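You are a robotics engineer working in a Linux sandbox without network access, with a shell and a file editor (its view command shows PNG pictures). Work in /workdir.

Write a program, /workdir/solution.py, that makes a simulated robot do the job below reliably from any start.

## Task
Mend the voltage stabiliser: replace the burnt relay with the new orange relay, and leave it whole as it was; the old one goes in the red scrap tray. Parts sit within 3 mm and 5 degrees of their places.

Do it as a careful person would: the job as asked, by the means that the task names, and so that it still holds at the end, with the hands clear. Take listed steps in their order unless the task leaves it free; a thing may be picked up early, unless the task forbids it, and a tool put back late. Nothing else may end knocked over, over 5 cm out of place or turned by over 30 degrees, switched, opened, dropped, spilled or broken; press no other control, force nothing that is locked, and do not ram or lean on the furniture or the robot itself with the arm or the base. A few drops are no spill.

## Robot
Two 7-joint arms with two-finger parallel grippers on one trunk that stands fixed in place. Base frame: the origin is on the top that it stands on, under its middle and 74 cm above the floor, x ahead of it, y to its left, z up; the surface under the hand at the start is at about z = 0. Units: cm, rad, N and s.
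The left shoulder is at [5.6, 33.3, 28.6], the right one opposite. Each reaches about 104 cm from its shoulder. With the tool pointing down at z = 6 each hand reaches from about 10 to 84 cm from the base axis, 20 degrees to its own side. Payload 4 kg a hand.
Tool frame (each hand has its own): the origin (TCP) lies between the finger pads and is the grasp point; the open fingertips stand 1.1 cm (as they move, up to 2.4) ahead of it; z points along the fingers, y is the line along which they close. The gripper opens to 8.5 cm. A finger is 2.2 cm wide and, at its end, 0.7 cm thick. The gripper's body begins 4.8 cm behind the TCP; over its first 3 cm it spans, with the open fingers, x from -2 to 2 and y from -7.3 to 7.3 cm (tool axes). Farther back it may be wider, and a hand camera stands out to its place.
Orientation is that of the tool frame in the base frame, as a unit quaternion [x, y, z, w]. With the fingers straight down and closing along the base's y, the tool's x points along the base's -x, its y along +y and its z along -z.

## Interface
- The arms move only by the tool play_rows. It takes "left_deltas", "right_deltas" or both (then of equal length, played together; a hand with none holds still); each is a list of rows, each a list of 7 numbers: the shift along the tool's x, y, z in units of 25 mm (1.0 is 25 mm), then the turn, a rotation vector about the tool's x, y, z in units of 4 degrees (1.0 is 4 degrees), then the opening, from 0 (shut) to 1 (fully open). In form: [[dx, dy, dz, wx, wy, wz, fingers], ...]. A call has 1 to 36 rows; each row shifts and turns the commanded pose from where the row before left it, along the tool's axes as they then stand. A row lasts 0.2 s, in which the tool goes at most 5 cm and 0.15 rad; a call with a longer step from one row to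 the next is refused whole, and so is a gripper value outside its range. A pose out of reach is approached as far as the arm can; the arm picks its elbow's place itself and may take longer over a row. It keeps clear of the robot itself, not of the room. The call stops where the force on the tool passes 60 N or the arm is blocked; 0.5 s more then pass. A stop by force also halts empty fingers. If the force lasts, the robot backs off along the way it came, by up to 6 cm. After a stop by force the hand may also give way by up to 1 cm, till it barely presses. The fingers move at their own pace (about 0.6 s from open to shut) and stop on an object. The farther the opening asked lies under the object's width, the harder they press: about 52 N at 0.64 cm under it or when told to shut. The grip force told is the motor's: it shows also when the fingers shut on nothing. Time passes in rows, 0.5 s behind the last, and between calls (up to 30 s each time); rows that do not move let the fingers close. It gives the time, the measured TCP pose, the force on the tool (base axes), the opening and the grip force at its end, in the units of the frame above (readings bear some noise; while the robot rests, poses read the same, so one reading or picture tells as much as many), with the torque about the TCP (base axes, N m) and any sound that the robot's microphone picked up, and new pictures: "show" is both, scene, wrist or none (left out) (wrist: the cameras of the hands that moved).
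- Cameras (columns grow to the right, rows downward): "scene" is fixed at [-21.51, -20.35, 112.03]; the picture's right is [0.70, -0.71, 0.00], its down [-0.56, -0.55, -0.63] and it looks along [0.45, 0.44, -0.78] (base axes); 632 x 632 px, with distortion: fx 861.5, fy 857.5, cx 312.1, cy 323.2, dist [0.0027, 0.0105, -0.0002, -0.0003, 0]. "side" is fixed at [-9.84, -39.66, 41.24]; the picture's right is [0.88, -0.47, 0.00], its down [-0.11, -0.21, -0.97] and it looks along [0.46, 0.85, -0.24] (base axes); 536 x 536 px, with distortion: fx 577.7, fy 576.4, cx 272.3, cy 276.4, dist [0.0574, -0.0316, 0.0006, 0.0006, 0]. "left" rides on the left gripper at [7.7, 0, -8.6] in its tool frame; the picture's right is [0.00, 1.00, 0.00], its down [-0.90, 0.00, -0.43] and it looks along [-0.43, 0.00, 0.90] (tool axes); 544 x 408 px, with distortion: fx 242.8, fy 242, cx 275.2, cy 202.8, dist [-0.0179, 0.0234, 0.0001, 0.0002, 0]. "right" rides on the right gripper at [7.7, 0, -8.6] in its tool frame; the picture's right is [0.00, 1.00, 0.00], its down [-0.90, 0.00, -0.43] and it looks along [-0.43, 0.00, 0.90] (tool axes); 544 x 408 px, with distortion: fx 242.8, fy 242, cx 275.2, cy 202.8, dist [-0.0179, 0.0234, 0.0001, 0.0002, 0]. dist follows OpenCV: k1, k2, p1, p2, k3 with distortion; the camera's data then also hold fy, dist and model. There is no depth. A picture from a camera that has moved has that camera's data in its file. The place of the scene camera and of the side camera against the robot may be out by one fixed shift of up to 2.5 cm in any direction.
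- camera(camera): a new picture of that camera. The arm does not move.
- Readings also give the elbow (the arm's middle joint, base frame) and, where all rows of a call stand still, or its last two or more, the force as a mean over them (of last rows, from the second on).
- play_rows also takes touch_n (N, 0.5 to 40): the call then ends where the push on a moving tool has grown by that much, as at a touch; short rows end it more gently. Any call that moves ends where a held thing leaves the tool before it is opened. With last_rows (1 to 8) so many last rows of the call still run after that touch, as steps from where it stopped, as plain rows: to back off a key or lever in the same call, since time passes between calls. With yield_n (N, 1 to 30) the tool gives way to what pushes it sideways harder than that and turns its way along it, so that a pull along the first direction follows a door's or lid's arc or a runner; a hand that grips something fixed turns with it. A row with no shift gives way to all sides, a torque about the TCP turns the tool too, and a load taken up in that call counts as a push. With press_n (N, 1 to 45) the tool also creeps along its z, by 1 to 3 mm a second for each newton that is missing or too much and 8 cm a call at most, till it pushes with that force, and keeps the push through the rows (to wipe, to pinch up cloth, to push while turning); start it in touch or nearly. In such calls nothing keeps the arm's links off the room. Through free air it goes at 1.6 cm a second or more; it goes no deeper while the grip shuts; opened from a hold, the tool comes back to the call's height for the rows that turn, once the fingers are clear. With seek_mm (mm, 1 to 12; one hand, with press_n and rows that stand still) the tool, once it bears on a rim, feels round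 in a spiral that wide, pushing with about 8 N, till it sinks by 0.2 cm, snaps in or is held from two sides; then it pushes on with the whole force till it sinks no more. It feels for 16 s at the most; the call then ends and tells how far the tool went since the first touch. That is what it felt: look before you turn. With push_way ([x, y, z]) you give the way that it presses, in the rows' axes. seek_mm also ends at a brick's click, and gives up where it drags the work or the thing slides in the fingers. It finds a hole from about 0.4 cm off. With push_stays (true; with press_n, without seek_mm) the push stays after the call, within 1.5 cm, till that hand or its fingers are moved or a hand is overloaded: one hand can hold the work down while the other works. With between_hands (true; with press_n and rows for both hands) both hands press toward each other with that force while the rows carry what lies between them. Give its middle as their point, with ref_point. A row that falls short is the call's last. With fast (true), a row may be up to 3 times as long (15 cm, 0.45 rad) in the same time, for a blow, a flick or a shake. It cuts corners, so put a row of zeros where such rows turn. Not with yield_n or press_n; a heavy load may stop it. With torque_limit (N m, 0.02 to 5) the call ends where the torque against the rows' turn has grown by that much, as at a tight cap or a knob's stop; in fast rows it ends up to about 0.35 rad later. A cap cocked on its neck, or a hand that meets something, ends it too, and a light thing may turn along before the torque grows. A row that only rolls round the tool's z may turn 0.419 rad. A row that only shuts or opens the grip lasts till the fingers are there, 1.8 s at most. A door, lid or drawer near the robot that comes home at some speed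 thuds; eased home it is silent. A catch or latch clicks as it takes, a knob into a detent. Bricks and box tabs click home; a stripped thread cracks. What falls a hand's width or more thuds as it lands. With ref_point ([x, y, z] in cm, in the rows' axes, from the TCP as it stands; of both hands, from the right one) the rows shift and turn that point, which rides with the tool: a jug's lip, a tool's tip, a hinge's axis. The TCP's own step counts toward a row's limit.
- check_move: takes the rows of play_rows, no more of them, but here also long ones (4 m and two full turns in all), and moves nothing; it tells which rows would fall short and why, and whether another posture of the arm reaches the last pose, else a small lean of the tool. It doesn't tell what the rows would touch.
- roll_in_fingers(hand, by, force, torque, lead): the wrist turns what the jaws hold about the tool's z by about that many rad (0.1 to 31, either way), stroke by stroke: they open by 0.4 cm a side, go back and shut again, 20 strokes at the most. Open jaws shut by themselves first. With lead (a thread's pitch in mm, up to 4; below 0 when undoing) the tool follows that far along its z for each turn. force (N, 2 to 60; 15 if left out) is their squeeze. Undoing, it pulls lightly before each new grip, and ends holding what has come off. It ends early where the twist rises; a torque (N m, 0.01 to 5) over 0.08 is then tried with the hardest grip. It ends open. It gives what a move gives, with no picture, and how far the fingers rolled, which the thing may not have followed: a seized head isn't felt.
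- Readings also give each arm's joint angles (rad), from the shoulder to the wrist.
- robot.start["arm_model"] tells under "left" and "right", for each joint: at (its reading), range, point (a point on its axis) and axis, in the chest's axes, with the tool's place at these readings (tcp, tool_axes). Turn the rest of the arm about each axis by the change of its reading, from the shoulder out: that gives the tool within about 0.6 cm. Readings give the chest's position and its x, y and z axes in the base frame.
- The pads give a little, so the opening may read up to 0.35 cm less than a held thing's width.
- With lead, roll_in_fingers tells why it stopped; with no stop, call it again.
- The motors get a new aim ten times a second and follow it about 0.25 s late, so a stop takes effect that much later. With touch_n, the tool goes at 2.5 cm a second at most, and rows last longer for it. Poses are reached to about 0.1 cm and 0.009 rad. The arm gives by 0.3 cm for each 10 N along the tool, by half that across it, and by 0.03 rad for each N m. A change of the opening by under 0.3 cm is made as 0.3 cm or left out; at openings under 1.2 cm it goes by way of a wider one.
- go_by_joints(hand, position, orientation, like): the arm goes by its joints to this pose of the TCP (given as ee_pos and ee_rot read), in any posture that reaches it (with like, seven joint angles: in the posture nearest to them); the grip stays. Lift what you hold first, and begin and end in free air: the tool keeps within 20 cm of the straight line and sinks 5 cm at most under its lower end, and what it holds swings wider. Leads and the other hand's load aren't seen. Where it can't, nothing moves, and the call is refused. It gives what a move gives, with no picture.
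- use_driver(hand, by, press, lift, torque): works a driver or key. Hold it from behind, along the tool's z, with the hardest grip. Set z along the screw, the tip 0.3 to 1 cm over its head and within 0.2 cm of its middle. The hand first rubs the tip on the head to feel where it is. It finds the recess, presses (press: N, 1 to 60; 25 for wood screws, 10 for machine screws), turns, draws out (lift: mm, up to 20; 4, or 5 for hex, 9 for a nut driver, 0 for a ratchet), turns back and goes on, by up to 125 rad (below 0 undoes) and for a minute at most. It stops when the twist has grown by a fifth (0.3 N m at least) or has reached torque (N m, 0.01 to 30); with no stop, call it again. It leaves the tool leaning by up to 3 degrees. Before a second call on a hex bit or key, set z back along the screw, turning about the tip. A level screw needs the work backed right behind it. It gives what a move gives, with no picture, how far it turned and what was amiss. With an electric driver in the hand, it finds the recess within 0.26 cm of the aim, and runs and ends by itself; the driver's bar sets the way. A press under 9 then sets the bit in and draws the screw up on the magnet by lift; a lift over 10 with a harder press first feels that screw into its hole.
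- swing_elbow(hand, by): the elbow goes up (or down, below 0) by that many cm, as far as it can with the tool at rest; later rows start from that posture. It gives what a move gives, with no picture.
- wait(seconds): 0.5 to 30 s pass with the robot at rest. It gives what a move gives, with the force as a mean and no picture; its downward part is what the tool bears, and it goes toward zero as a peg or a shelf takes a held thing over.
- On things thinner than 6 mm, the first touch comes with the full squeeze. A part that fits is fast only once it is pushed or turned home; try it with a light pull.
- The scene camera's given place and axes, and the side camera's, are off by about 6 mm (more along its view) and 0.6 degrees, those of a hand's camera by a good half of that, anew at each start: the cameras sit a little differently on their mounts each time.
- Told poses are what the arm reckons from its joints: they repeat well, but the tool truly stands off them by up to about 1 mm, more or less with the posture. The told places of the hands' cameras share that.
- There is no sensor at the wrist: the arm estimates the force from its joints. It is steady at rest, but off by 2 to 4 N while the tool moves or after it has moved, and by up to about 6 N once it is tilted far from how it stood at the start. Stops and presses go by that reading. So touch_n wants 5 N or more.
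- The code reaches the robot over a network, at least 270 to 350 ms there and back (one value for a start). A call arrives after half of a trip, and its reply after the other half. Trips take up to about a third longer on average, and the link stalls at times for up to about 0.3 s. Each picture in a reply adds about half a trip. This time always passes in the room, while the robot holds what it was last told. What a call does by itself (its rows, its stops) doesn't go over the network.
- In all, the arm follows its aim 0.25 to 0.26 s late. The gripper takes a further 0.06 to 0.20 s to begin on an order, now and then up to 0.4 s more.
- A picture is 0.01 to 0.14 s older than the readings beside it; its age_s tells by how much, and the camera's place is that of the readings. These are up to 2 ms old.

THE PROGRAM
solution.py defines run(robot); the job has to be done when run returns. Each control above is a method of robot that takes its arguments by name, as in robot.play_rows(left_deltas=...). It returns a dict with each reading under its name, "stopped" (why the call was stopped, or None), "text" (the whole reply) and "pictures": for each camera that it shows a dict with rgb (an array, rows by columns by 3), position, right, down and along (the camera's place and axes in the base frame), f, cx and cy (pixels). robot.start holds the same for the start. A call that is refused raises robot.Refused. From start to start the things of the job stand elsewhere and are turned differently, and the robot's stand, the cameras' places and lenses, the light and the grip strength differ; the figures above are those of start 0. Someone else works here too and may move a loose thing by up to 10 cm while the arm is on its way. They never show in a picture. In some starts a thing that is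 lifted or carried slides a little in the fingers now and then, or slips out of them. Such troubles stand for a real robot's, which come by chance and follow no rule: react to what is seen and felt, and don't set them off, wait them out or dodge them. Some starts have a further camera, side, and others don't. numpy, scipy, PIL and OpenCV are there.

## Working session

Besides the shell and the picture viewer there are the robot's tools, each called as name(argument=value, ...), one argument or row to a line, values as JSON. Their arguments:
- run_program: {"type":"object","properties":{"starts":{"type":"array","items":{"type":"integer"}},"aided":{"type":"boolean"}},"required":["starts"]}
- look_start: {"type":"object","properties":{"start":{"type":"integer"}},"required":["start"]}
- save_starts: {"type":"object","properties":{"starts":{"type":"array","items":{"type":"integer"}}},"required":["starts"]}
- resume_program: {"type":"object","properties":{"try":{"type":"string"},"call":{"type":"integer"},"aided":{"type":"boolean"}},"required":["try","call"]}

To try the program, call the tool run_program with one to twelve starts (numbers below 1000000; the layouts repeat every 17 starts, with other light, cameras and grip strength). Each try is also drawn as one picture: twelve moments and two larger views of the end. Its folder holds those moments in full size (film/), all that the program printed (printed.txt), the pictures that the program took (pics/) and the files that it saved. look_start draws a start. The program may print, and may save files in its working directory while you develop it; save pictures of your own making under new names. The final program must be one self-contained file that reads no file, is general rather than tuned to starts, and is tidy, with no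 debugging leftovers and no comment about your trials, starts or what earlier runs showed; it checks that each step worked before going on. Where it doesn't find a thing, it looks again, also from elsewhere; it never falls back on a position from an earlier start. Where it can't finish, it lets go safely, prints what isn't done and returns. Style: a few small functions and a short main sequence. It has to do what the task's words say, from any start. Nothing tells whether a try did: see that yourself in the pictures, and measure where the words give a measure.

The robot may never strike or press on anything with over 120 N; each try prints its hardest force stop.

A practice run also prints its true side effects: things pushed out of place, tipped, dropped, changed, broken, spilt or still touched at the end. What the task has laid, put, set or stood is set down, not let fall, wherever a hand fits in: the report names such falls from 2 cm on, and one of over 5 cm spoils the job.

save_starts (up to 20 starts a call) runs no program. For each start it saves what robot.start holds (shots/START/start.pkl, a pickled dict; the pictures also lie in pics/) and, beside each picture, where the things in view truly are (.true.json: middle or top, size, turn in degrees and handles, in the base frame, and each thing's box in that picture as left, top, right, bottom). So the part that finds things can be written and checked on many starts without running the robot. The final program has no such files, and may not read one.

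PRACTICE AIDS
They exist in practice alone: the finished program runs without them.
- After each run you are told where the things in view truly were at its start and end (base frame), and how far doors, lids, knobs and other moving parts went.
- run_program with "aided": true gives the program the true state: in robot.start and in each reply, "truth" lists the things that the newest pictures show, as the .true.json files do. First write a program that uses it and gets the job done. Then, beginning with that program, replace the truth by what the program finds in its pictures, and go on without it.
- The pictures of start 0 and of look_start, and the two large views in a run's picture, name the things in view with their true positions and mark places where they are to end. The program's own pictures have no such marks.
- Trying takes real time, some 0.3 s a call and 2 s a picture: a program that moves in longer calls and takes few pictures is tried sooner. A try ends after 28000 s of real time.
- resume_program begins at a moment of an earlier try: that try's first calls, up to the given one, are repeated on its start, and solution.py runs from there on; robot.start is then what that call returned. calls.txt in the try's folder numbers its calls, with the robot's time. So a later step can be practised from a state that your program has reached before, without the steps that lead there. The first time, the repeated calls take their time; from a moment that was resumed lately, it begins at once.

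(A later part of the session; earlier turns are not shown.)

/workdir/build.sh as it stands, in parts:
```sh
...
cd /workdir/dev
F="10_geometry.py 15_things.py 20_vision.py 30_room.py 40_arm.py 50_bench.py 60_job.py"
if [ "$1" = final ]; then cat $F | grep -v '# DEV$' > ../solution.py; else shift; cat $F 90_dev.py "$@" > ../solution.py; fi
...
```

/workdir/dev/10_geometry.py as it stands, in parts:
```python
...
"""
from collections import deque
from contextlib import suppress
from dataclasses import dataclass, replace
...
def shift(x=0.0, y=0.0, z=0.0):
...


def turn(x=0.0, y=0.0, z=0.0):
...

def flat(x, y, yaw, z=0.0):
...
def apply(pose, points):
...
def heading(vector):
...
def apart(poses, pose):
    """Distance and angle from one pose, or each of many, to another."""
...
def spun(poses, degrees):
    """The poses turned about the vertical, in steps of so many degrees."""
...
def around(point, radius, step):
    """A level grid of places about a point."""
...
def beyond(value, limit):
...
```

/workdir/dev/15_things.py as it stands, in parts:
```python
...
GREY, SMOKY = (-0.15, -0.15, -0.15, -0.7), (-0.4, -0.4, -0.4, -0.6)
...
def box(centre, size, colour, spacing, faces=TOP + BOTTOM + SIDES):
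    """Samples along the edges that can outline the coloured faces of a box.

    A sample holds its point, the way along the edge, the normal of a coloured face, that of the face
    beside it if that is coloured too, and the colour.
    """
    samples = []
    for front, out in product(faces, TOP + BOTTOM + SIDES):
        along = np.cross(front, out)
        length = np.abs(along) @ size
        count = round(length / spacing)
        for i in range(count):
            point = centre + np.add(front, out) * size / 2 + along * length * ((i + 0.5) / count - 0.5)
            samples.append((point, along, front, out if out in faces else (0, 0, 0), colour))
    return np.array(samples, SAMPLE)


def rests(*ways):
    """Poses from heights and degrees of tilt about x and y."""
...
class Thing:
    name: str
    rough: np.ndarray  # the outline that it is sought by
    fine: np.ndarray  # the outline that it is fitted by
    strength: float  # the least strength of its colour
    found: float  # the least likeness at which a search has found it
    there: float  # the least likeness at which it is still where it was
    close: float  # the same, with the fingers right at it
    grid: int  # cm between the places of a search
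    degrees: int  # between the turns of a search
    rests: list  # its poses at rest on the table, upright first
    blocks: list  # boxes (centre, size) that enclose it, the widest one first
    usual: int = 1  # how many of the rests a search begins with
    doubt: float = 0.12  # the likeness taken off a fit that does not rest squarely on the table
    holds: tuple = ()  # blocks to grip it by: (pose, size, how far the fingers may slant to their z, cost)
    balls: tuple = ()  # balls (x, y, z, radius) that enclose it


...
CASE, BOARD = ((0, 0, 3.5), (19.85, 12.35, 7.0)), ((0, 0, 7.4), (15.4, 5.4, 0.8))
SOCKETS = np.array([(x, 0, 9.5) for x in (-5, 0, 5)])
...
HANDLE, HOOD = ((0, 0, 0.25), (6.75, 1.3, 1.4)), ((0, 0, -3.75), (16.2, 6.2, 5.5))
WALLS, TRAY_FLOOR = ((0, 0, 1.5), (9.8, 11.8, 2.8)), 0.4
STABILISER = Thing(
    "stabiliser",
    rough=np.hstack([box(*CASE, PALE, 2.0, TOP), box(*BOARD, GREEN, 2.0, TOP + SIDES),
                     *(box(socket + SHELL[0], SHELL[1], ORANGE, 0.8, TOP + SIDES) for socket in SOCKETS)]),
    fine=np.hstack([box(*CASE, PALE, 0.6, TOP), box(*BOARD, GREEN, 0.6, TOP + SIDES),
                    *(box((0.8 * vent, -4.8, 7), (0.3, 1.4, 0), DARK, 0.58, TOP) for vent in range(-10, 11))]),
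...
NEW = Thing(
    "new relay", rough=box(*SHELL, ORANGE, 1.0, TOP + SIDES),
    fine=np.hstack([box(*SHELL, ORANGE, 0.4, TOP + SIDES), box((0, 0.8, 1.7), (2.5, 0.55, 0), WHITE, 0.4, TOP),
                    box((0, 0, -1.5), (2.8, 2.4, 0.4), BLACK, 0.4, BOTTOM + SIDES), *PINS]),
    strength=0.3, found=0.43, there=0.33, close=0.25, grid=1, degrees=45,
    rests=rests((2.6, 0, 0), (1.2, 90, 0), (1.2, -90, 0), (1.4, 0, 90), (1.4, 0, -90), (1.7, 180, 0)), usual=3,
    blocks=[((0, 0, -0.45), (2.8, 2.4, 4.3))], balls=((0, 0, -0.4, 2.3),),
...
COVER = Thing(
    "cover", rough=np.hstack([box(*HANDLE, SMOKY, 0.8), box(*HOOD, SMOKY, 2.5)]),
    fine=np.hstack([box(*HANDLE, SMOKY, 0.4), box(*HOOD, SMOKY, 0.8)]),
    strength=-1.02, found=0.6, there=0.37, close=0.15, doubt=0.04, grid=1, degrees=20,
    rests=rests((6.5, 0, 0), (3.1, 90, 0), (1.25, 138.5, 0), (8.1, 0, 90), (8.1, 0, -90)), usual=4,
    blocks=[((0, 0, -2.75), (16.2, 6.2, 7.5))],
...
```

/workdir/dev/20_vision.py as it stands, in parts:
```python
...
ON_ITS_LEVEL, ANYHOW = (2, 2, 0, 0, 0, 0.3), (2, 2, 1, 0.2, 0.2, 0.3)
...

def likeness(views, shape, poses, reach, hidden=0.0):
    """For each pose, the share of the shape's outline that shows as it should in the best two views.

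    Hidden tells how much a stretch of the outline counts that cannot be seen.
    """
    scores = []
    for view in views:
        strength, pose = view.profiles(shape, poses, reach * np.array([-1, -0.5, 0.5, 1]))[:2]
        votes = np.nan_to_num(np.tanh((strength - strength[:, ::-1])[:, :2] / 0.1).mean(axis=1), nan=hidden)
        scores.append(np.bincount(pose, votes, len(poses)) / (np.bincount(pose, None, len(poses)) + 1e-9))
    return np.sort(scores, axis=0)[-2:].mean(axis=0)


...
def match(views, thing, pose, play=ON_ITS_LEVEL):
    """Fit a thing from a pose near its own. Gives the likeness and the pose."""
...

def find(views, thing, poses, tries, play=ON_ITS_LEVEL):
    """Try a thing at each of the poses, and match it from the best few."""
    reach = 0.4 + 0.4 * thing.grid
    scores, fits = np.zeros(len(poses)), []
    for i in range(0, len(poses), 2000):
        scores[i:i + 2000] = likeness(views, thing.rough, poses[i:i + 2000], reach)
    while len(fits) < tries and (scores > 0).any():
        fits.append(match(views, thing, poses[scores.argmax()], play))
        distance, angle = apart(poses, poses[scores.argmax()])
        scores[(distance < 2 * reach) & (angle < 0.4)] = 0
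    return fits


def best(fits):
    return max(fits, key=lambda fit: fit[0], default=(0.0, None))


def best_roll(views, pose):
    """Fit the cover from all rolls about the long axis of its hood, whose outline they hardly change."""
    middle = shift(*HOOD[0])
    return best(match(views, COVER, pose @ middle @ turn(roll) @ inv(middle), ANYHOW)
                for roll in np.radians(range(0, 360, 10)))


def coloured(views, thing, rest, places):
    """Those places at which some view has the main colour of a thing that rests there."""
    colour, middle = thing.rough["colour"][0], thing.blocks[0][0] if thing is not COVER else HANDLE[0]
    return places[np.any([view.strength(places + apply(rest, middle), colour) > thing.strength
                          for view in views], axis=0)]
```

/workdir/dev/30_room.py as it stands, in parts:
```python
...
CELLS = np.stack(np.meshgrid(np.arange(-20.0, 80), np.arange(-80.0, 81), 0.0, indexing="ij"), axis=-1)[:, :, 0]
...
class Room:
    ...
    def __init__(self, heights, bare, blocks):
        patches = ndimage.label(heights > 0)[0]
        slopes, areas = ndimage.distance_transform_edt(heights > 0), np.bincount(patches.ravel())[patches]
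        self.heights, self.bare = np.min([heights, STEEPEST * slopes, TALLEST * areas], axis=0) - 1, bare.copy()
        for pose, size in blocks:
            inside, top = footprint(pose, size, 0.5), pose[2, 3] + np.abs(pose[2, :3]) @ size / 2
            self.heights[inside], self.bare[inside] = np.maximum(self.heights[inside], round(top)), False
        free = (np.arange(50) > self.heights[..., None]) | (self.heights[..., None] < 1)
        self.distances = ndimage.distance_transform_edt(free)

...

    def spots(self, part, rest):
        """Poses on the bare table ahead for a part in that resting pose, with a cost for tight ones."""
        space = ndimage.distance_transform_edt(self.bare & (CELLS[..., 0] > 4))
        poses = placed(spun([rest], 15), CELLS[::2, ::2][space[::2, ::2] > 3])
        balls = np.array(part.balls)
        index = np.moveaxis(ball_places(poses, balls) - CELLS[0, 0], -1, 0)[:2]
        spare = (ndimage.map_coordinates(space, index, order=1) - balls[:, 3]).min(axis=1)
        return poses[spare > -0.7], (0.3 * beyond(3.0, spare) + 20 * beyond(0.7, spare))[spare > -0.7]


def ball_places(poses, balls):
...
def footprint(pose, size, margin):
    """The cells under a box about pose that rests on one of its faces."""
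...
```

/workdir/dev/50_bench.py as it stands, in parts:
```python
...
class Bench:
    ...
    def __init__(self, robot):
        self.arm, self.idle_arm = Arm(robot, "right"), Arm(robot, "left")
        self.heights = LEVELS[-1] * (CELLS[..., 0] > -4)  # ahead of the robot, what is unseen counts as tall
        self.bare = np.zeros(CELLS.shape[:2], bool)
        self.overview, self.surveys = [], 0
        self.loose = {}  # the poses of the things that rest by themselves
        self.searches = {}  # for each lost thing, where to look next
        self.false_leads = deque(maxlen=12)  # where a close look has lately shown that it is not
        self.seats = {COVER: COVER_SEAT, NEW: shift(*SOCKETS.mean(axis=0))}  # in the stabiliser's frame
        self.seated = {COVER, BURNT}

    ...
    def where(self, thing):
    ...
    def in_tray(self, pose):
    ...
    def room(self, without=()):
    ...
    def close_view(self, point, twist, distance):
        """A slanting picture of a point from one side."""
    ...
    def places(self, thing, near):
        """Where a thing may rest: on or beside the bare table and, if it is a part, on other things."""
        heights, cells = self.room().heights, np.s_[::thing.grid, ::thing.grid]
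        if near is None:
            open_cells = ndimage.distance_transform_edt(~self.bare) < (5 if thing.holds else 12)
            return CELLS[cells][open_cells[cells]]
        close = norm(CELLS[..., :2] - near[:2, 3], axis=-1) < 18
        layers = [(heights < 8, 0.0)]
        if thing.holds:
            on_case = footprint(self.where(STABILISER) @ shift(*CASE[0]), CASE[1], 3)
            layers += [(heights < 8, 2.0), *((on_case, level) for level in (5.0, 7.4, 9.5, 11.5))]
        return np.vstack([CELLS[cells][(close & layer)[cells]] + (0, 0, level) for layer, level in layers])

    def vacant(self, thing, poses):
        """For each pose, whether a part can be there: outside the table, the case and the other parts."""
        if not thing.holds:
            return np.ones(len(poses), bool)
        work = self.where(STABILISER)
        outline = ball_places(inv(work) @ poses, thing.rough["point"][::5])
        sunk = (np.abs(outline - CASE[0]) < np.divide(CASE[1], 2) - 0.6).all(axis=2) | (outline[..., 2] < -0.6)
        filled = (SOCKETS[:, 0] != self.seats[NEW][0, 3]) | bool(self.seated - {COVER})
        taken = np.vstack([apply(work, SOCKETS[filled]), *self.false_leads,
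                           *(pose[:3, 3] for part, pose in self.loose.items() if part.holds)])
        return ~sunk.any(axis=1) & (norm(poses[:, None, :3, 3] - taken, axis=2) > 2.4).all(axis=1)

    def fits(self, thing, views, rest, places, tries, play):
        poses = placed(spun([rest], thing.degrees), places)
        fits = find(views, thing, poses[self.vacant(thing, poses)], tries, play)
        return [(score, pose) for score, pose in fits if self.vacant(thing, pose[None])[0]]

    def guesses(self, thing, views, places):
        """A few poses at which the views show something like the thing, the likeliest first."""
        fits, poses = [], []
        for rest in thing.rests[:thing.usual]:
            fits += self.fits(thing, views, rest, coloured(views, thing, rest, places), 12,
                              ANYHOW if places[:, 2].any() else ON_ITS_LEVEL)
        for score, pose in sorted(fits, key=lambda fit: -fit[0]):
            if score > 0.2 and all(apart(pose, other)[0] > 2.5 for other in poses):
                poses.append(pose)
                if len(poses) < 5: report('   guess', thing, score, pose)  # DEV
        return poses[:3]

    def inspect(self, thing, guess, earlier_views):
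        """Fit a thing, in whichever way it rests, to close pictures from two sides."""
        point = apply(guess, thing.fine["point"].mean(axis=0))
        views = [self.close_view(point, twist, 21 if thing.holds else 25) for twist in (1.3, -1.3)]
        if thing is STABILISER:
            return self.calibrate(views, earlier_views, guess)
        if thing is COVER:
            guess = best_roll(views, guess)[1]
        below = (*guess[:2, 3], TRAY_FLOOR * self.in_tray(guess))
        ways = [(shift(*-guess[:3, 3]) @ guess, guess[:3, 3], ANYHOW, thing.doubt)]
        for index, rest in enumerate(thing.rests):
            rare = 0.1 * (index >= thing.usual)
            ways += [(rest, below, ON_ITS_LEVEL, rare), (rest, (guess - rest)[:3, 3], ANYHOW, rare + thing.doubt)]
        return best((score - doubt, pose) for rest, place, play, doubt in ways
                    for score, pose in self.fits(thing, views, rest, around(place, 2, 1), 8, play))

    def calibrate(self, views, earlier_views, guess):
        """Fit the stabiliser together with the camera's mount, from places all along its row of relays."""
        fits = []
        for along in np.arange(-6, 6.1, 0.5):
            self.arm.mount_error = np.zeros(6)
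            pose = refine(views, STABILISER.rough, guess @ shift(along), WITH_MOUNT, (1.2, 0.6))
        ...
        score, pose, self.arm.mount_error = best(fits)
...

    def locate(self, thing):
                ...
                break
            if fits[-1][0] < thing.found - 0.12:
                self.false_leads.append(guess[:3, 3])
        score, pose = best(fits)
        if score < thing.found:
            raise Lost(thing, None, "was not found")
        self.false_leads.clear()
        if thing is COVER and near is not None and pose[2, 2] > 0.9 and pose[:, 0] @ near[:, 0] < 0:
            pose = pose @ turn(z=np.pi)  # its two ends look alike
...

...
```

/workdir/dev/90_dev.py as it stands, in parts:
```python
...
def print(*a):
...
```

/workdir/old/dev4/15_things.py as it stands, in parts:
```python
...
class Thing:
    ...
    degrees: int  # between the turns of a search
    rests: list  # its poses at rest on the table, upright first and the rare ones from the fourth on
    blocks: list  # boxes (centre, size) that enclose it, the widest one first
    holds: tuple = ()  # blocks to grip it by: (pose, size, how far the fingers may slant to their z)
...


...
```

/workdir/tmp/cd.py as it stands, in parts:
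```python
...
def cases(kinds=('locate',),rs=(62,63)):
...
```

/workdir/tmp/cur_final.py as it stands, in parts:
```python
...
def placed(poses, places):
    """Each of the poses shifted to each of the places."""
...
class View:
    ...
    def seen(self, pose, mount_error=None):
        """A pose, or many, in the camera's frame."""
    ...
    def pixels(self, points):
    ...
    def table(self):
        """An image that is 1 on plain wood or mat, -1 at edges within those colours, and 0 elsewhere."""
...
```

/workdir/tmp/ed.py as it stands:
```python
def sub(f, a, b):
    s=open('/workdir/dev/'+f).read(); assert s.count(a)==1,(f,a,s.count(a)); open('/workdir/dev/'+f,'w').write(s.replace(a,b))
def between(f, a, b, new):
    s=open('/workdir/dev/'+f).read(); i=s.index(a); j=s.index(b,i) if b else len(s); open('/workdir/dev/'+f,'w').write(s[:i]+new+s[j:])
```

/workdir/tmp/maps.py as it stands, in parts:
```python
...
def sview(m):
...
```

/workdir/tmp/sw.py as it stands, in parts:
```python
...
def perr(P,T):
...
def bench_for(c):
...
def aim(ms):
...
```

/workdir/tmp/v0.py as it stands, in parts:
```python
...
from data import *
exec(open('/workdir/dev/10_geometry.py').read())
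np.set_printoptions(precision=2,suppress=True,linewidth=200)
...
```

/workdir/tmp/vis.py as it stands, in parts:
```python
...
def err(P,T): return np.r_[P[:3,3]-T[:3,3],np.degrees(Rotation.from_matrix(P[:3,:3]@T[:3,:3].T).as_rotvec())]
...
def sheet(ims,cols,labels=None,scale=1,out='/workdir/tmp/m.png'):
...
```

```bash
cd /workdir/tmp && python - <<'E'
from ed import *
sub('10_geometry.py','from collections import deque\n','')
sub('15_things.py','''    usual: int = 1  # how many of the rests a search begins with
    doubt: float = 0.12  # the likeness taken off a fit that does not rest squarely on the table
''','')
sub('15_things.py','upright first\n','upright first and the rare ones from the fourth on\n')
sub('15_things.py',' usual=3,',''); sub('15_things.py',' usual=4,',''); sub('15_things.py',' doubt=0.04,','')
sub('15_things.py','''        length = np.abs(along) @ size
        count = round(length / spacing)
''','''        length, count = np.abs(along) @ size, round(np.abs(along) @ np.divide(size, spacing))
''')
between('20_vision.py','def find(','def best(','''def peaks(poses, scores, count, gap):
    """The best few poses that are unlike each other, the best one first."""
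    chosen = []
    while len(chosen) < count and len(poses):
        chosen.append(poses[scores.argmax()])
        distance, angle = apart(poses, chosen[-1])
        keep = ((distance >= gap) | (angle >= 0.4)) & (scores > 0)
        poses, scores = poses[keep], scores[keep]
    return np.array(chosen)


def in_batches(score, poses):
    return np.concatenate([[], *(score(poses[i:i + 2000]) for i in range(0, len(poses), 2000))])


def find(views, thing, poses, tries, play=ON_ITS_LEVEL):
    """Try a thing at each of the poses, and match it from the best few."""
    reach = 0.4 + 0.4 * thing.grid
    scores = in_batches(lambda batch: likeness(views, thing.rough, batch, reach), poses)
    return [match(views, thing, pose, play) for pose in peaks(poses, scores, tries, 2 * reach)]


''')
between('20_vision.py','def best_roll','def coloured','')
sub('20_vision.py','thing.blocks[0][0] if thing is not COVER else HANDLE[0]','thing.blocks[0][0]')
sub('20_vision.py','def likeness(views, shape, poses, reach, hidden=0.0):','def likeness(views, shape, poses, reach, hidden=0.0, count=2):')
sub('20_vision.py','in the best two views.','in the best few views.')
sub('20_vision.py','np.sort(scores, axis=0)[-2:]','np.sort(scores, axis=0)[-count:]')
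between('30_room.py','        for pose, size in blocks:','        free =','''        self.tops = np.zeros(bare.shape)  # of the known things alone
        for pose, size in blocks:
            inside, top = footprint(pose, size, 0.5), round(pose[2, 3] + np.abs(pose[2, :3]) @ size / 2)
            self.heights[inside], self.bare[inside] = np.maximum(self.heights[inside], top), False
            self.tops = np.maximum(self.tops, top * inside)
''')
sub('30_room.py','''    def spots(''','''    def fall(self, poses, points):
        """How far the points at each pose are from resting on the table or a known thing."""
        x, y, z = np.moveaxis(ball_places(poses, points) - CELLS[0, 0], -1, 0)
        least, most = ((z - ndimage.map_coordinates(tops, (x, y), order=0)).min(axis=1)
                       for tops in (self.tops, ndimage.minimum_filter(self.tops, 3)))
        return np.clip(0, least, most)

    def spots(''')
open('/workdir/dev/30_room.py','a').write('''

# ---------------------------------------------------------------- seeking the clear cover

# Its long edges are easily mistaken for those of other things, so here its short ones count as much.
SKETCH = np.hstack([box(*HANDLE, SMOKY, np.divide(HANDLE[1], 4)), box(*HOOD, SMOKY, np.divide(HOOD[1], 8))])
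HOOD_MIDDLE = shift(*HOOD[0])
RANDOM = np.random.default_rng(0)


def tumbled(room, places, count):
    """Random poses in which the cover may have come to lie at the places."""
    tilts = np.radians(list(product(range(0, 181, 45), (0, 0, 0, 0, 25, -25, 90))))
    poses = RANDOM.choice(spun([turn(y=pitch) @ turn(roll) @ inv(HOOD_MIDDLE) for roll, pitch in tilts], 10), count)
    poses[:, :3, 3] += RANDOM.choice(places, count) + (0, 0, 4)
    poses[:, 2, 3] -= in_batches(lambda batch: room.fall(batch, SKETCH["point"][::3]), poses)
    return poses


def climb(score, poses, step):
    """Nudge each pose of the cover at random, by less and less, wherever that raises its score."""
    for size in np.linspace(step, step / 3, 8):
        nudges = RANDOM.normal(size=(13, 6)) * np.linspace(0, size, 13)[:, None] / (1, 1, 1, 4, 8, 8)
        options = poses[:, None] @ HOOD_MIDDLE @ [shift(*n[:3]) @ turn(*n[3:]) for n in nudges] @ inv(HOOD_MIDDLE)
        scores = score(options.reshape(-1, 4, 4)).reshape(len(poses), -1)
        poses = options[np.arange(len(poses)), scores.argmax(axis=1)]
    return poses


def sift(views, count, room, poses):
    """Fit the cover, which shows only faintly, to so many of the views at once and from many poses."""
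    def score(batch):
        return (likeness(views, SKETCH[::every], batch, reach, count=count)
                - 0.05 * np.sqrt(beyond(np.abs(room.fall(batch, SKETCH["point"][::3])), 0.5)))

    for tries, reach, every in ((120, 1.1, 2), (30, 0.6, 2), (10, 0.35, 1)):
        poses = climb(score, peaks(poses, in_batches(score, poses), tries, 2 * reach), reach)
    return list(zip(score(poses), poses))


def fit_cover(views, room, guess):
    """Fit the cover from all rolls about its long axis, and set it level if it stands nearly so."""
    rolls = np.array([turn(roll) for roll in np.radians(range(0, 360, 24))])
    score, pose = best(sift(views, 5, room, guess @ HOOD_MIDDLE @ rolls @ inv(HOOD_MIDDLE)))
    if np.allclose(pose[2], COVER.rests[0][2], atol=(0.1, 0.2, 0.1, 0.8)):
        pose = flat(*pose[:2, 3], heading(pose[:, 0])) @ COVER.rests[0]
    return score, pose
''')
f='50_bench.py'
between(f,'        self.false_leads = deque','        self.seats','')
between(f,'    def vacant','    def fits','''    def vacant(self, thing, poses):
        """For each pose, whether a part can be there: outside the case and the other parts."""
        if not thing.holds:
            return np.ones(len(poses), bool)
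        work = self.where(STABILISER)
        inside = np.abs(ball_places(inv(work) @ poses, np.array(thing.balls)) - CASE[0]) < np.divide(CASE[1], 2)
        filled = (SOCKETS[:, 0] != self.seats[NEW][0, 3]) | bool(self.seated - {COVER})
        others = np.vstack([apply(work, SOCKETS[filled]),
                            *(pose[:3, 3] for part, pose in self.loose.items() if part.holds)])
        return ~inside.all(axis=2).any(axis=1) & (norm(poses[:, None, :3, 3] - others, axis=2) > 2.4).all(axis=1)

''')
between(f,'        for rest in thing.rests[:thing.usual]:','        for score, pose in sorted','''        if thing is COVER:
            fits = sift(views, 3, self.room(), tumbled(self.room(), places, 40000))
        else:
            for rest in thing.rests[:3]:
                fits += self.fits(thing, views, rest, coloured(views, thing, rest, places), 12,
                                  ANYHOW if places[:, 2].any() else ON_ITS_LEVEL)
''')
between(f,'''        if thing is COVER:
            guess = best_roll''','    def calibrate','''        if thing is COVER:
            return fit_cover([*earlier_views, *views, self.close_view(point, 0, 21)], self.room(), guess)
        fits, below = [], (*guess[:2, 3], TRAY_FLOOR * self.in_tray(guess))
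        for index, rest in enumerate(thing.rests):
            for place, play, doubt in ((below, ON_ITS_LEVEL, 0.0), ((guess - rest)[:3, 3], ANYHOW, 0.12)):
                fits += [(score - doubt - 0.1 * (index > 2), pose)
                         for score, pose in self.fits(thing, views, rest, around(place, 2, 1), 8, play)]
        return best(fits)

''')
sub(f,'''            if fits[-1][0] < thing.found - 0.12:
                self.false_leads.append(guess[:3, 3])
''',''); sub(f,'        self.false_leads.clear()\n','')
E
cat > lc.py <<'E'
from sw import *
C=cases(rs=tuple(map(int,sys.argv[1:])))
def one(i):
    c=C[i]; t=time.time(); b=bench_for(c); V=[sview(m) for m in c['ms']]; near=shift(*aim(c['ms'][:3]))
    out=f"{i:2d} t{c['tilt']:3d} z{c['P'][2,3]:4.1f} d{norm((near-c['P'])[:2,3]):3.0f}:"
    for g in b.guesses(COVER,V[:3],b.places(COVER,near)):
        sc,P=fit_cover(V,b.room(),g); out+=f" | {perr(g,c['P'])[0]:4.1f} -> {sc:.2f} {perr(P,c['P'])[0]:4.1f}"
    return out+f" {time.time()-t:.0f}s"
with Pool(2) as p:
    for o in p.imap(one,range(len(C))): print(o,flush=True)
E
OMP_NUM_THREADS=1 OPENBLAS_NUM_THREADS=1 timeout 570 python lc.py 62 63
```

```text
 0 t138 z 1.2 d 10: |  0.6 -> 0.71  0.6 |  6.6 -> 0.70  0.9 |  7.0 -> 0.71  0.6 9s
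 1 t150 z 1.2 d  9: |  0.7 -> 0.76  0.8 |  6.8 -> 0.75  0.7 |  9.9 -> 0.79  0.3 9s
 2 t138 z 1.2 d  9: |  0.9 -> 0.57  0.9 |  6.7 -> 0.55  1.0 |  6.4 -> 0.57  0.5 8s
 3 t138 z 1.2 d  9: |  0.7 -> 0.65  0.9 | 19.4 -> 0.26 28.0 |  5.8 -> 0.65  0.6 9s
 4 t138 z 1.2 d 12: |  0.8 -> 0.56  0.4 |  6.7 -> 0.55  0.7 | 26.3 -> 0.29 26.2 8s
 5 t 90 z 3.1 d 15: |  1.4 -> 0.54  0.9 | 25.5 -> 0.28 26.0 | 26.2 -> 0.29 26.1 9s
 6 t 90 z 3.1 d 10: |  1.5 -> 0.53  1.3 | 23.8 -> 0.26 23.8 | 19.6 -> 0.30 19.8 9s
 7 t138 z 1.2 d 19: |  0.7 -> 0.57  0.7 | 25.5 -> 0.28 25.5 |  6.3 -> 0.57  0.9 8s
 8 t150 z 1.2 d 13: |  0.5 -> 0.74  0.8 | 19.5 -> 0.36 18.2 | 21.8 -> 0.33 17.6 8s
 9 t 90 z 3.1 d 15: | 32.8 -> 0.27 33.2 | 11.3 -> 0.39  9.9 | 16.9 -> 0.35 14.4 8s
10 t  0 z 6.5 d 23: | 35.9 -> 0.28 35.5 | 33.5 -> 0.27 33.4 | 30.8 -> 0.29 27.8 8s
11 t  0 z 6.5 d  1: |  0.5 -> 0.85  0.3 | 25.5 -> 0.45 25.4 |  6.8 -> 0.82  0.5 8s
12 t 90 z 3.1 d  9: |  6.8 -> 0.59  1.3 | 18.3 -> 0.30 18.1 | 21.5 -> 0.34 20.2 8s
13 t 90 z 3.1 d 17: | 25.2 -> 0.27 25.4 | 33.2 -> 0.27 33.7 | 35.2 -> 0.25 35.6 8s
14 t 90 z 3.1 d  9: |  1.4 -> 0.52  2.3 | 18.8 -> 0.43 13.6 |  6.3 -> 0.45  5.6 8s
15 t 90 z 3.1 d 17: |  0.6 -> 0.71  0.8 |  7.6 -> 0.70  1.0 |  9.1 -> 0.70  1.0 9s
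16 t148 z 1.3 d 14: |  1.0 -> 0.73  0.6 |  4.5 -> 0.71  0.7 |  8.0 -> 0.71  0.5 8s
17 t145 z 1.3 d 10: |  1.0 -> 0.77  0.8 |  4.6 -> 0.79  0.5 | 22.9 -> 0.26 24.5 8s
18 t  0 z 6.5 d 18: |  0.5 -> 0.76  0.3 | 19.2 -> 0.33 26.8 | 23.6 -> 0.32 26.7 8s
19 t150 z 1.2 d 15: |  2.0 -> 0.72  0.6 | 23.8 -> 0.29 22.1 | 27.1 -> 0.32 24.5 8s
20 t150 z 1.2 d  8: |  1.5 -> 0.73  0.9 |  7.9 -> 0.72  1.2 |  9.4 -> 0.73  1.0 8s
21 t  0 z 6.5 d  3: |  0.6 -> 0.72  0.2 | 14.8 -> 0.47 14.8 | 13.6 -> 0.39 17.7 8s
22 t138 z 1.2 d 21: | 25.0 -> 0.33 24.7 | 28.1 -> 0.31 28.6 | 25.8 -> 0.24 25.8 8s
23 t138 z 1.2 d 13: |  7.1 -> 0.56  0.7 |  2.4 -> 0.52  1.0 | 23.3 -> 0.28 23.5 8s
24 t180 z 1.1 d 12: |  0.6 -> 0.63  0.4 | 10.4 -> 0.57  1.3 | 21.4 -> 0.32 17.8 7s
```

```bash
cd /workdir/tmp && python - <<'E'
from sw import *
from vis import err
np.set_printoptions(precision=1,suppress=True)
C=cases(); ims=[]
FULL=np.array([np.add(c,np.multiply(k,sz)/2) for c,sz in (((0,0,0),(7,1.4,2)),HOOD) for k in product((-1,1),repeat=3)])
for i in (5,6,12,14):
    c=C[i]; b=bench_for(c); V=[sview(m) for m in c['ms']]; sc,P=fit_cover(V,b.room(),c['P']); print(i,sc,err(P@HOOD_MIDDLE,c['P']@HOOD_MIDDLE))
    for v in V[3:]:
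        k=2; im=cv2.resize(np.uint8(np.clip(v.rgb[...,::-1]*2.0,0,255)),None,fx=k,fy=k,interpolation=cv2.INTER_CUBIC)
        for Q,col in ((c['P'],(0,255,0)),(P,(0,0,255))):
            for u in v.pixels(apply(v.seen(Q),FULL)): cv2.circle(im,tuple(np.int32(u*k).tolist()),2,col,-1)
        ims.append(cv2.getRectSubPix(im,(540,440),tuple(map(float,k*v.pixels(apply(v.seen(P),(0,0,-3)))))))
sheet(ims,3)
for i in (9,13):
    b=bench_for(C[i]); p=apply(C[i]['P'],HOOD[0]); j=np.int32(p[:2]-CELLS[0,0,:2]); print(b.room().heights[j[0]-4:j[0]+5,j[1]],b.bare[j[0]-4:j[0]+5,j[1]])
E
```

```text
5 0.4916087828329924 [ 0.1  0.1 -0.3 -3.5  6.6 -3.3]
6 0.5074325820722958 [ 0.5 -0.2 -0.3  0.4  4.7 -3.3]
12 0.645596266901626 [ 0.1 -0.1  0.2  0.5  1.   0.3]
14 0.5219409398679727 [ 1.1 -0.1 -0.4  0.9 -8.4 -0.7]
[-1. -1. -1. -1. -1. -1. -1. -1.  5.] [ True  True  True  True  True  True  True False False]
[-1. -1. -1. -1. -1. -1. -1.  2.  7.] [ True  True  True  True  True  True  True False False]
```

View /workdir/tmp/m.png

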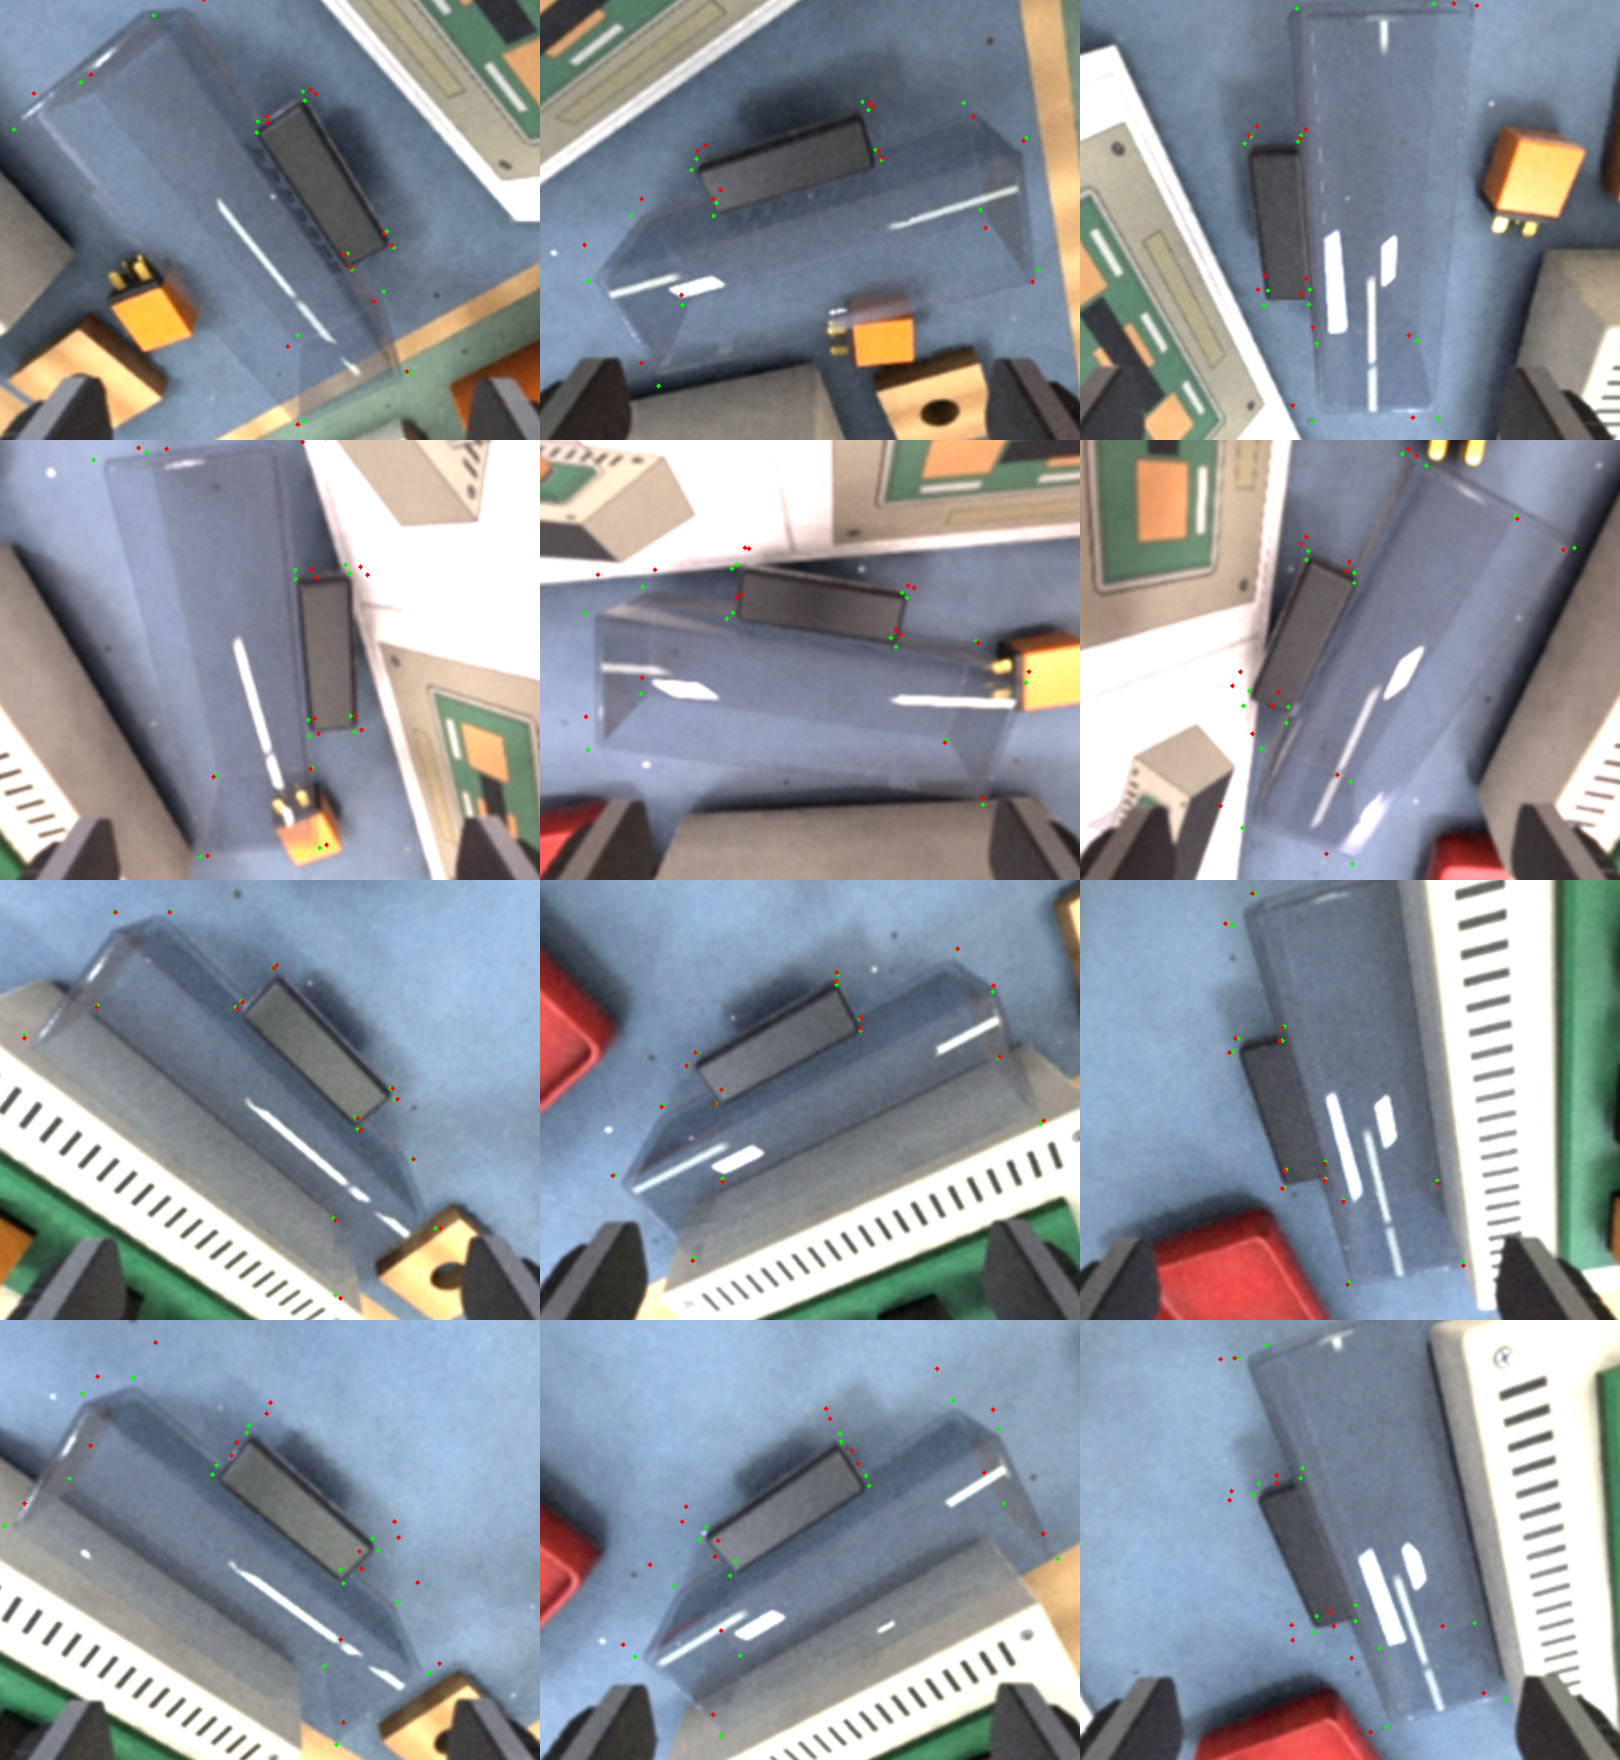

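```bash
cd /workdir/tmp && python - <<'E'
from sw import *
np.set_printoptions(precision=2,suppress=True,linewidth=200)
C=cases(); VV=[[sview(m) for m in c['ms']] for c in C]
def shape(p):
    a=((0,0,(p[2]+p[3])/2),(p[0],p[1],p[3]-p[2])); b=((0,0,(p[6]+p[7])/2),(p[4],p[5],p[7]-p[6]))
    return np.hstack([box(*a,SMOKY,np.divide(a[1],4)),box(*b,SMOKY,np.divide(b[1],8))])
G=np.array([0 if c['tilt']<45 else 1 if c['tilt']<100 else 2 for c in C])
def f(p):
    sh=shape(p); x=np.array([likeness(V,sh,c['P'][None],.2,count=6)[0] for V,c in zip(VV,C)]); return np.array([x[G==g].mean() for g in range(3)])
p=np.array([6.75,1.3,-.45,.95,16.2,6.2,-6.5,-1.0]); print(f(p))
for it in range(2):
  for k in range(8):
    ds=np.arange(-.6,.61,.1); r=np.array([f(p+d*np.eye(8)[k]) for d in ds]); print(k,p[k]+ds[r.argmax(0)],end=' '); p[k]+=ds[r.sum(1).argmax()]; print(round(p[k],2),f(p))
E
```

```text
[0.6  0.51 0.51]
0 [6.75 6.75 6.85] 6.75 [0.6  0.51 0.51]
1 [1.3 1.3 1.5] 1.4 [0.6  0.51 0.52]
2 [-0.95 -1.05 -0.95] -1.05 [0.61 0.55 0.54]
3 [0.85 0.95 1.15] 0.95 [0.61 0.55 0.54]
4 [16.1 16.  16.1] 16.1 [0.61 0.56 0.54]
5 [6.2 6.  6. ] 6.0 [0.6  0.57 0.55]
6 [-6.9 -6.5 -6.5] -6.5 [0.6  0.57 0.55]
7 [-1.1 -1.1 -0.9] -1.1 [0.61 0.58 0.55]
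0 [6.65 6.75 6.65] 6.65 [0.61 0.58 0.56]
1 [1.3 1.7 1.2] 1.3 [0.62 0.57 0.56]
2 [-1.25 -1.15 -0.95] -1.15 [0.62 0.58 0.55]
3 [0.95 0.95 1.15] 0.95 [0.62 0.58 0.55]
4 [16.2 16.1 16.2] 16.2 [0.62 0.58 0.56]
5 [6.2 5.9 5.9] 6.0 [0.62 0.58 0.56]
6 [-6.8 -6.5 -6.4] -6.5 [0.62 0.58 0.56]
7 [-1.2 -1.1 -1. ] -1.1 [0.62 0.58 0.56]
```

```bash
cd /workdir/tmp && python - <<'E'
from ed import *
between('30_room.py','SKETCH =','HOOD_MIDDLE =','''SKETCH = np.hstack([box((0, 0, 0), (6.7, 1.35, 2.0), SMOKY, (1.7, 0.35, 0.5)),
                    box((0, 0, -3.8), (16.1, 6.0, 5.4), SMOKY, (2.0, 0.75, 0.7))])
''')
between('30_room.py','def fit_cover',None,'''def fit_cover(views, room, guess):
    """Fit the cover from all rolls about its long axis, preferring a pose at rest on the table."""
    rolls = np.array([turn(roll) for roll in np.radians(range(0, 360, 24))])
    score, pose = best(sift(views, 5, room, guess @ HOOD_MIDDLE @ rolls @ inv(HOOD_MIDDLE)))
    pose = pose @ turn(z=np.pi * (pose[2, 1] < 0))
    level = placed(spun(COVER.rests, 2), [(*pose[:2, 3], 0)])
    level = match(views, COVER, level[apart(level, pose)[1].argmin()])[1]
    return score, level if likeness(views, SKETCH, level[None], 0.35, count=5) > score - 0.08 else pose
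''')
sub('50_bench.py','axis=-1) < 18','axis=-1) < (26 if thing is COVER else 18)')
E
sed -i 's/{perr(P,c\[.P.\])\[0\]:4.1f}"/{perr(P,c["P"])[0]:4.1f}{" L"[int(any(np.allclose(P[2],r[2]) for r in COVER.rests))]}"/' lc.py
OMP_NUM_THREADS=1 OPENBLAS_NUM_THREADS=1 timeout 570 python lc.py 62 63
cat > ck.py <<'E'
from sw import *
C=cases(('check','confirm'),tuple(map(int,sys.argv[1:])))
alt=replace(COVER,rough=np.hstack([box((0,0,0),(6.7,1.35,2),SMOKY,.8),box((0,0,-3.8),(16.1,6,5.4),SMOKY,2.5)]),fine=np.hstack([box((0,0,0),(6.7,1.35,2),SMOKY,.4),box((0,0,-3.8),(16.1,6,5.4),SMOKY,.8)]))
alt2=replace(COVER,rough=SKETCH[::2],fine=SKETCH)
def one(c):
    V=[sview(c['ms'][0])]; o=[]
    for th in (COVER,alt,alt2):
        if c['kind']=='confirm': o+=[likeness(V,th.fine,c['P'][None],.4,.12)[0],0]; continue
        fits=[match(V,th,g) for g in placed(c['P'][None],around((0,0,0),.7,.7))]; P=max(fits,key=lambda f:f[0]-.08*apart(f[1],c['P'])[0])[1]
        o+=[likeness(V,th.fine,P[None],.2,.34)[0],perr(P,c['P'])[0]]
    return o
with Pool(2) as p: O=np.array(p.map(one,C))
np.set_printoptions(precision=2,suppress=True,linewidth=200)
K=np.array([c['kind']+' '+('up' if c['tilt']<45 else 'end' if abs(c['P'][2,0])>.9 else 'side' if c['tilt']<100 else 'back') for c in C])
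for k in sorted(set(K)):
    o=O[K==k]; print(k,len(o),*[f"| sc {np.percentile(o[:,2*j],[0,25,50])} err {np.percentile(o[:,2*j+1],[50,100])}" for j in range(3)])
E
OMP_NUM_THREADS=1 python ck.py 62 63
```

```text
 0 t138 z 1.2 d 10: |  0.4 -> 0.79  0.4L |  6.6 -> 0.80  0.4L |  7.0 -> 0.78  0.4L 8s
 1 t150 z 1.2 d  9: |  0.3 -> 0.80  0.4  |  8.1 -> 0.76  0.9  |  5.0 -> 0.79  0.4  7s
 2 t138 z 1.2 d  9: |  0.9 -> 0.64  0.7  |  6.2 -> 0.64  0.6  | 19.9 -> 0.34 16.2  8s
 3 t138 z 1.2 d  9: |  1.6 -> 0.68  0.2L | 21.4 -> 0.29 19.7  | 17.7 -> 0.31 18.8  7s
 4 t138 z 1.2 d 12: |  1.9 -> 0.62  0.2L | 22.4 -> 0.32 22.0  |  8.1 -> 0.61  0.2L 8s
 5 t 90 z 3.1 d 15: |  1.3 -> 0.58  0.8L | 26.0 -> 0.31 26.1  | 22.8 -> 0.28 23.0  8s
 6 t 90 z 3.1 d 10: |  0.4 -> 0.55  0.2L |  5.3 -> 0.54  0.2L | 20.2 -> 0.37 19.0L 8s
 7 t138 z 1.2 d 19: |  0.7 -> 0.62  0.9  | 25.6 -> 0.32 24.5  |  6.9 -> 0.63  0.7  8s
 8 t150 z 1.2 d 13: |  0.6 -> 0.75  0.6  |  6.8 -> 0.74  0.9  | 20.7 -> 0.30 20.9  8s
 9 t 90 z 3.1 d 15: |  0.8 -> 0.74  0.1L | 29.9 -> 0.26 30.2  | 24.8 -> 0.27 22.3  8s
10 t  0 z 6.5 d 23: | 36.8 -> 0.26 30.0  | 37.3 -> 0.24 37.6L | 26.7 -> 0.29 30.7  8s
11 t  0 z 6.5 d  1: |  0.4 -> 0.85  0.5  | 24.3 -> 0.43 25.6L | 22.4 -> 0.36 21.5L 7s
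12 t 90 z 3.1 d  9: |  7.1 -> 0.68  1.7  | 10.6 -> 0.60  0.8L | 18.5 -> 0.32 18.9  7s
13 t 90 z 3.1 d 17: |  0.6 -> 0.67  0.1L | 23.6 -> 0.23 22.6L | 20.6 -> 0.33 24.4  7s
14 t 90 z 3.1 d  9: |  1.6 -> 0.52  1.7  | 13.5 -> 0.41 13.6  |  6.9 -> 0.44  9.3  8s
15 t 90 z 3.1 d 17: |  0.6 -> 0.77  0.2L | 16.0 -> 0.36 16.6  |  7.3 -> 0.76  0.2L 8s
16 t148 z 1.3 d 14: |  0.4 -> 0.74  0.4  |  7.3 -> 0.73  0.7  | 24.2 -> 0.30 21.8  8s
17 t145 z 1.3 d 10: |  2.1 -> 0.78  0.8L |  7.1 -> 0.79  0.8L | 22.5 -> 0.25 23.0  8s
18 t  0 z 6.5 d 18: |  0.6 -> 0.81  0.2L | 20.7 -> 0.35 26.9  | 22.2 -> 0.31 26.8  7s
19 t150 z 1.2 d 15: |  1.2 -> 0.70  0.5  | 25.3 -> 0.28 25.6  | 28.4 -> 0.24 27.3  8s
20 t150 z 1.2 d  8: |  1.2 -> 0.77  1.2  |  7.7 -> 0.78  0.9  | 29.3 -> 0.32 29.2  8s
21 t  0 z 6.5 d  3: |  3.7 -> 0.53  0.1L | 20.3 -> 0.37 20.1L | 20.8 -> 0.31 20.6  7s
22 t138 z 1.2 d 21: | 28.8 -> 0.34 28.7  |  0.7 -> 0.59  0.2L | 22.2 -> 0.33 21.9  7s
23 t138 z 1.2 d 13: |  1.0 -> 0.54  0.1L |  9.9 -> 0.58  0.1L |  6.3 -> 0.58  0.2L 8s
24 t180 z 1.1 d 12: |  1.0 -> 0.67  0.4  | 10.0 -> 0.68  0.6  | 20.6 -> 0.29 21.4  7s
check back 12 | sc [0.44 0.49 0.52] err [0.34 1.45] | sc [0.51 0.57 0.61] err [0.23 1.1 ] | sc [0.5  0.59 0.62] err [0.27 0.74]
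check end 22 | sc [0.48 0.53 0.6 ] err [0.31 1.05] | sc [0.44 0.65 0.68] err [0.18 1.21] | sc [0.43 0.59 0.62] err [0.16 0.66]
check side 11 | sc [0.42 0.52 0.62] err [0.21 0.45] | sc [0.39 0.61 0.75] err [0.14 0.96] | sc [0.45 0.57 0.76] err [0.16 0.59]
check up 34 | sc [0.41 0.68 0.84] err [0.15 1.77] | sc [0.53 0.68 0.81] err [0.14 0.77] | sc [0.46 0.61 0.76] err [0.15 0.88]
confirm back 11 | sc [0.05 0.27 0.36] err [0. 0.] | sc [0.08 0.34 0.45] err [0. 0.] | sc [0.17 0.34 0.42] err [0. 0.]
confirm end 10 | sc [0.15 0.31 0.35] err [0. 0.] | sc [0.21 0.34 0.36] err [0. 0.] | sc [0.27 0.33 0.34] err [0. 0.]
confirm side 9 | sc [0.32 0.39 0.42] err [0. 0.] | sc [0.33 0.42 0.49] err [0. 0.] | sc [0.24 0.4  0.41] err [0. 0.]
confirm up 18 | sc [0.51 0.63 0.72] err [0. 0.] | sc [0.5  0.63 0.72] err [0. 0.] | sc [0.44 0.57 0.68] err [0. 0.]
```

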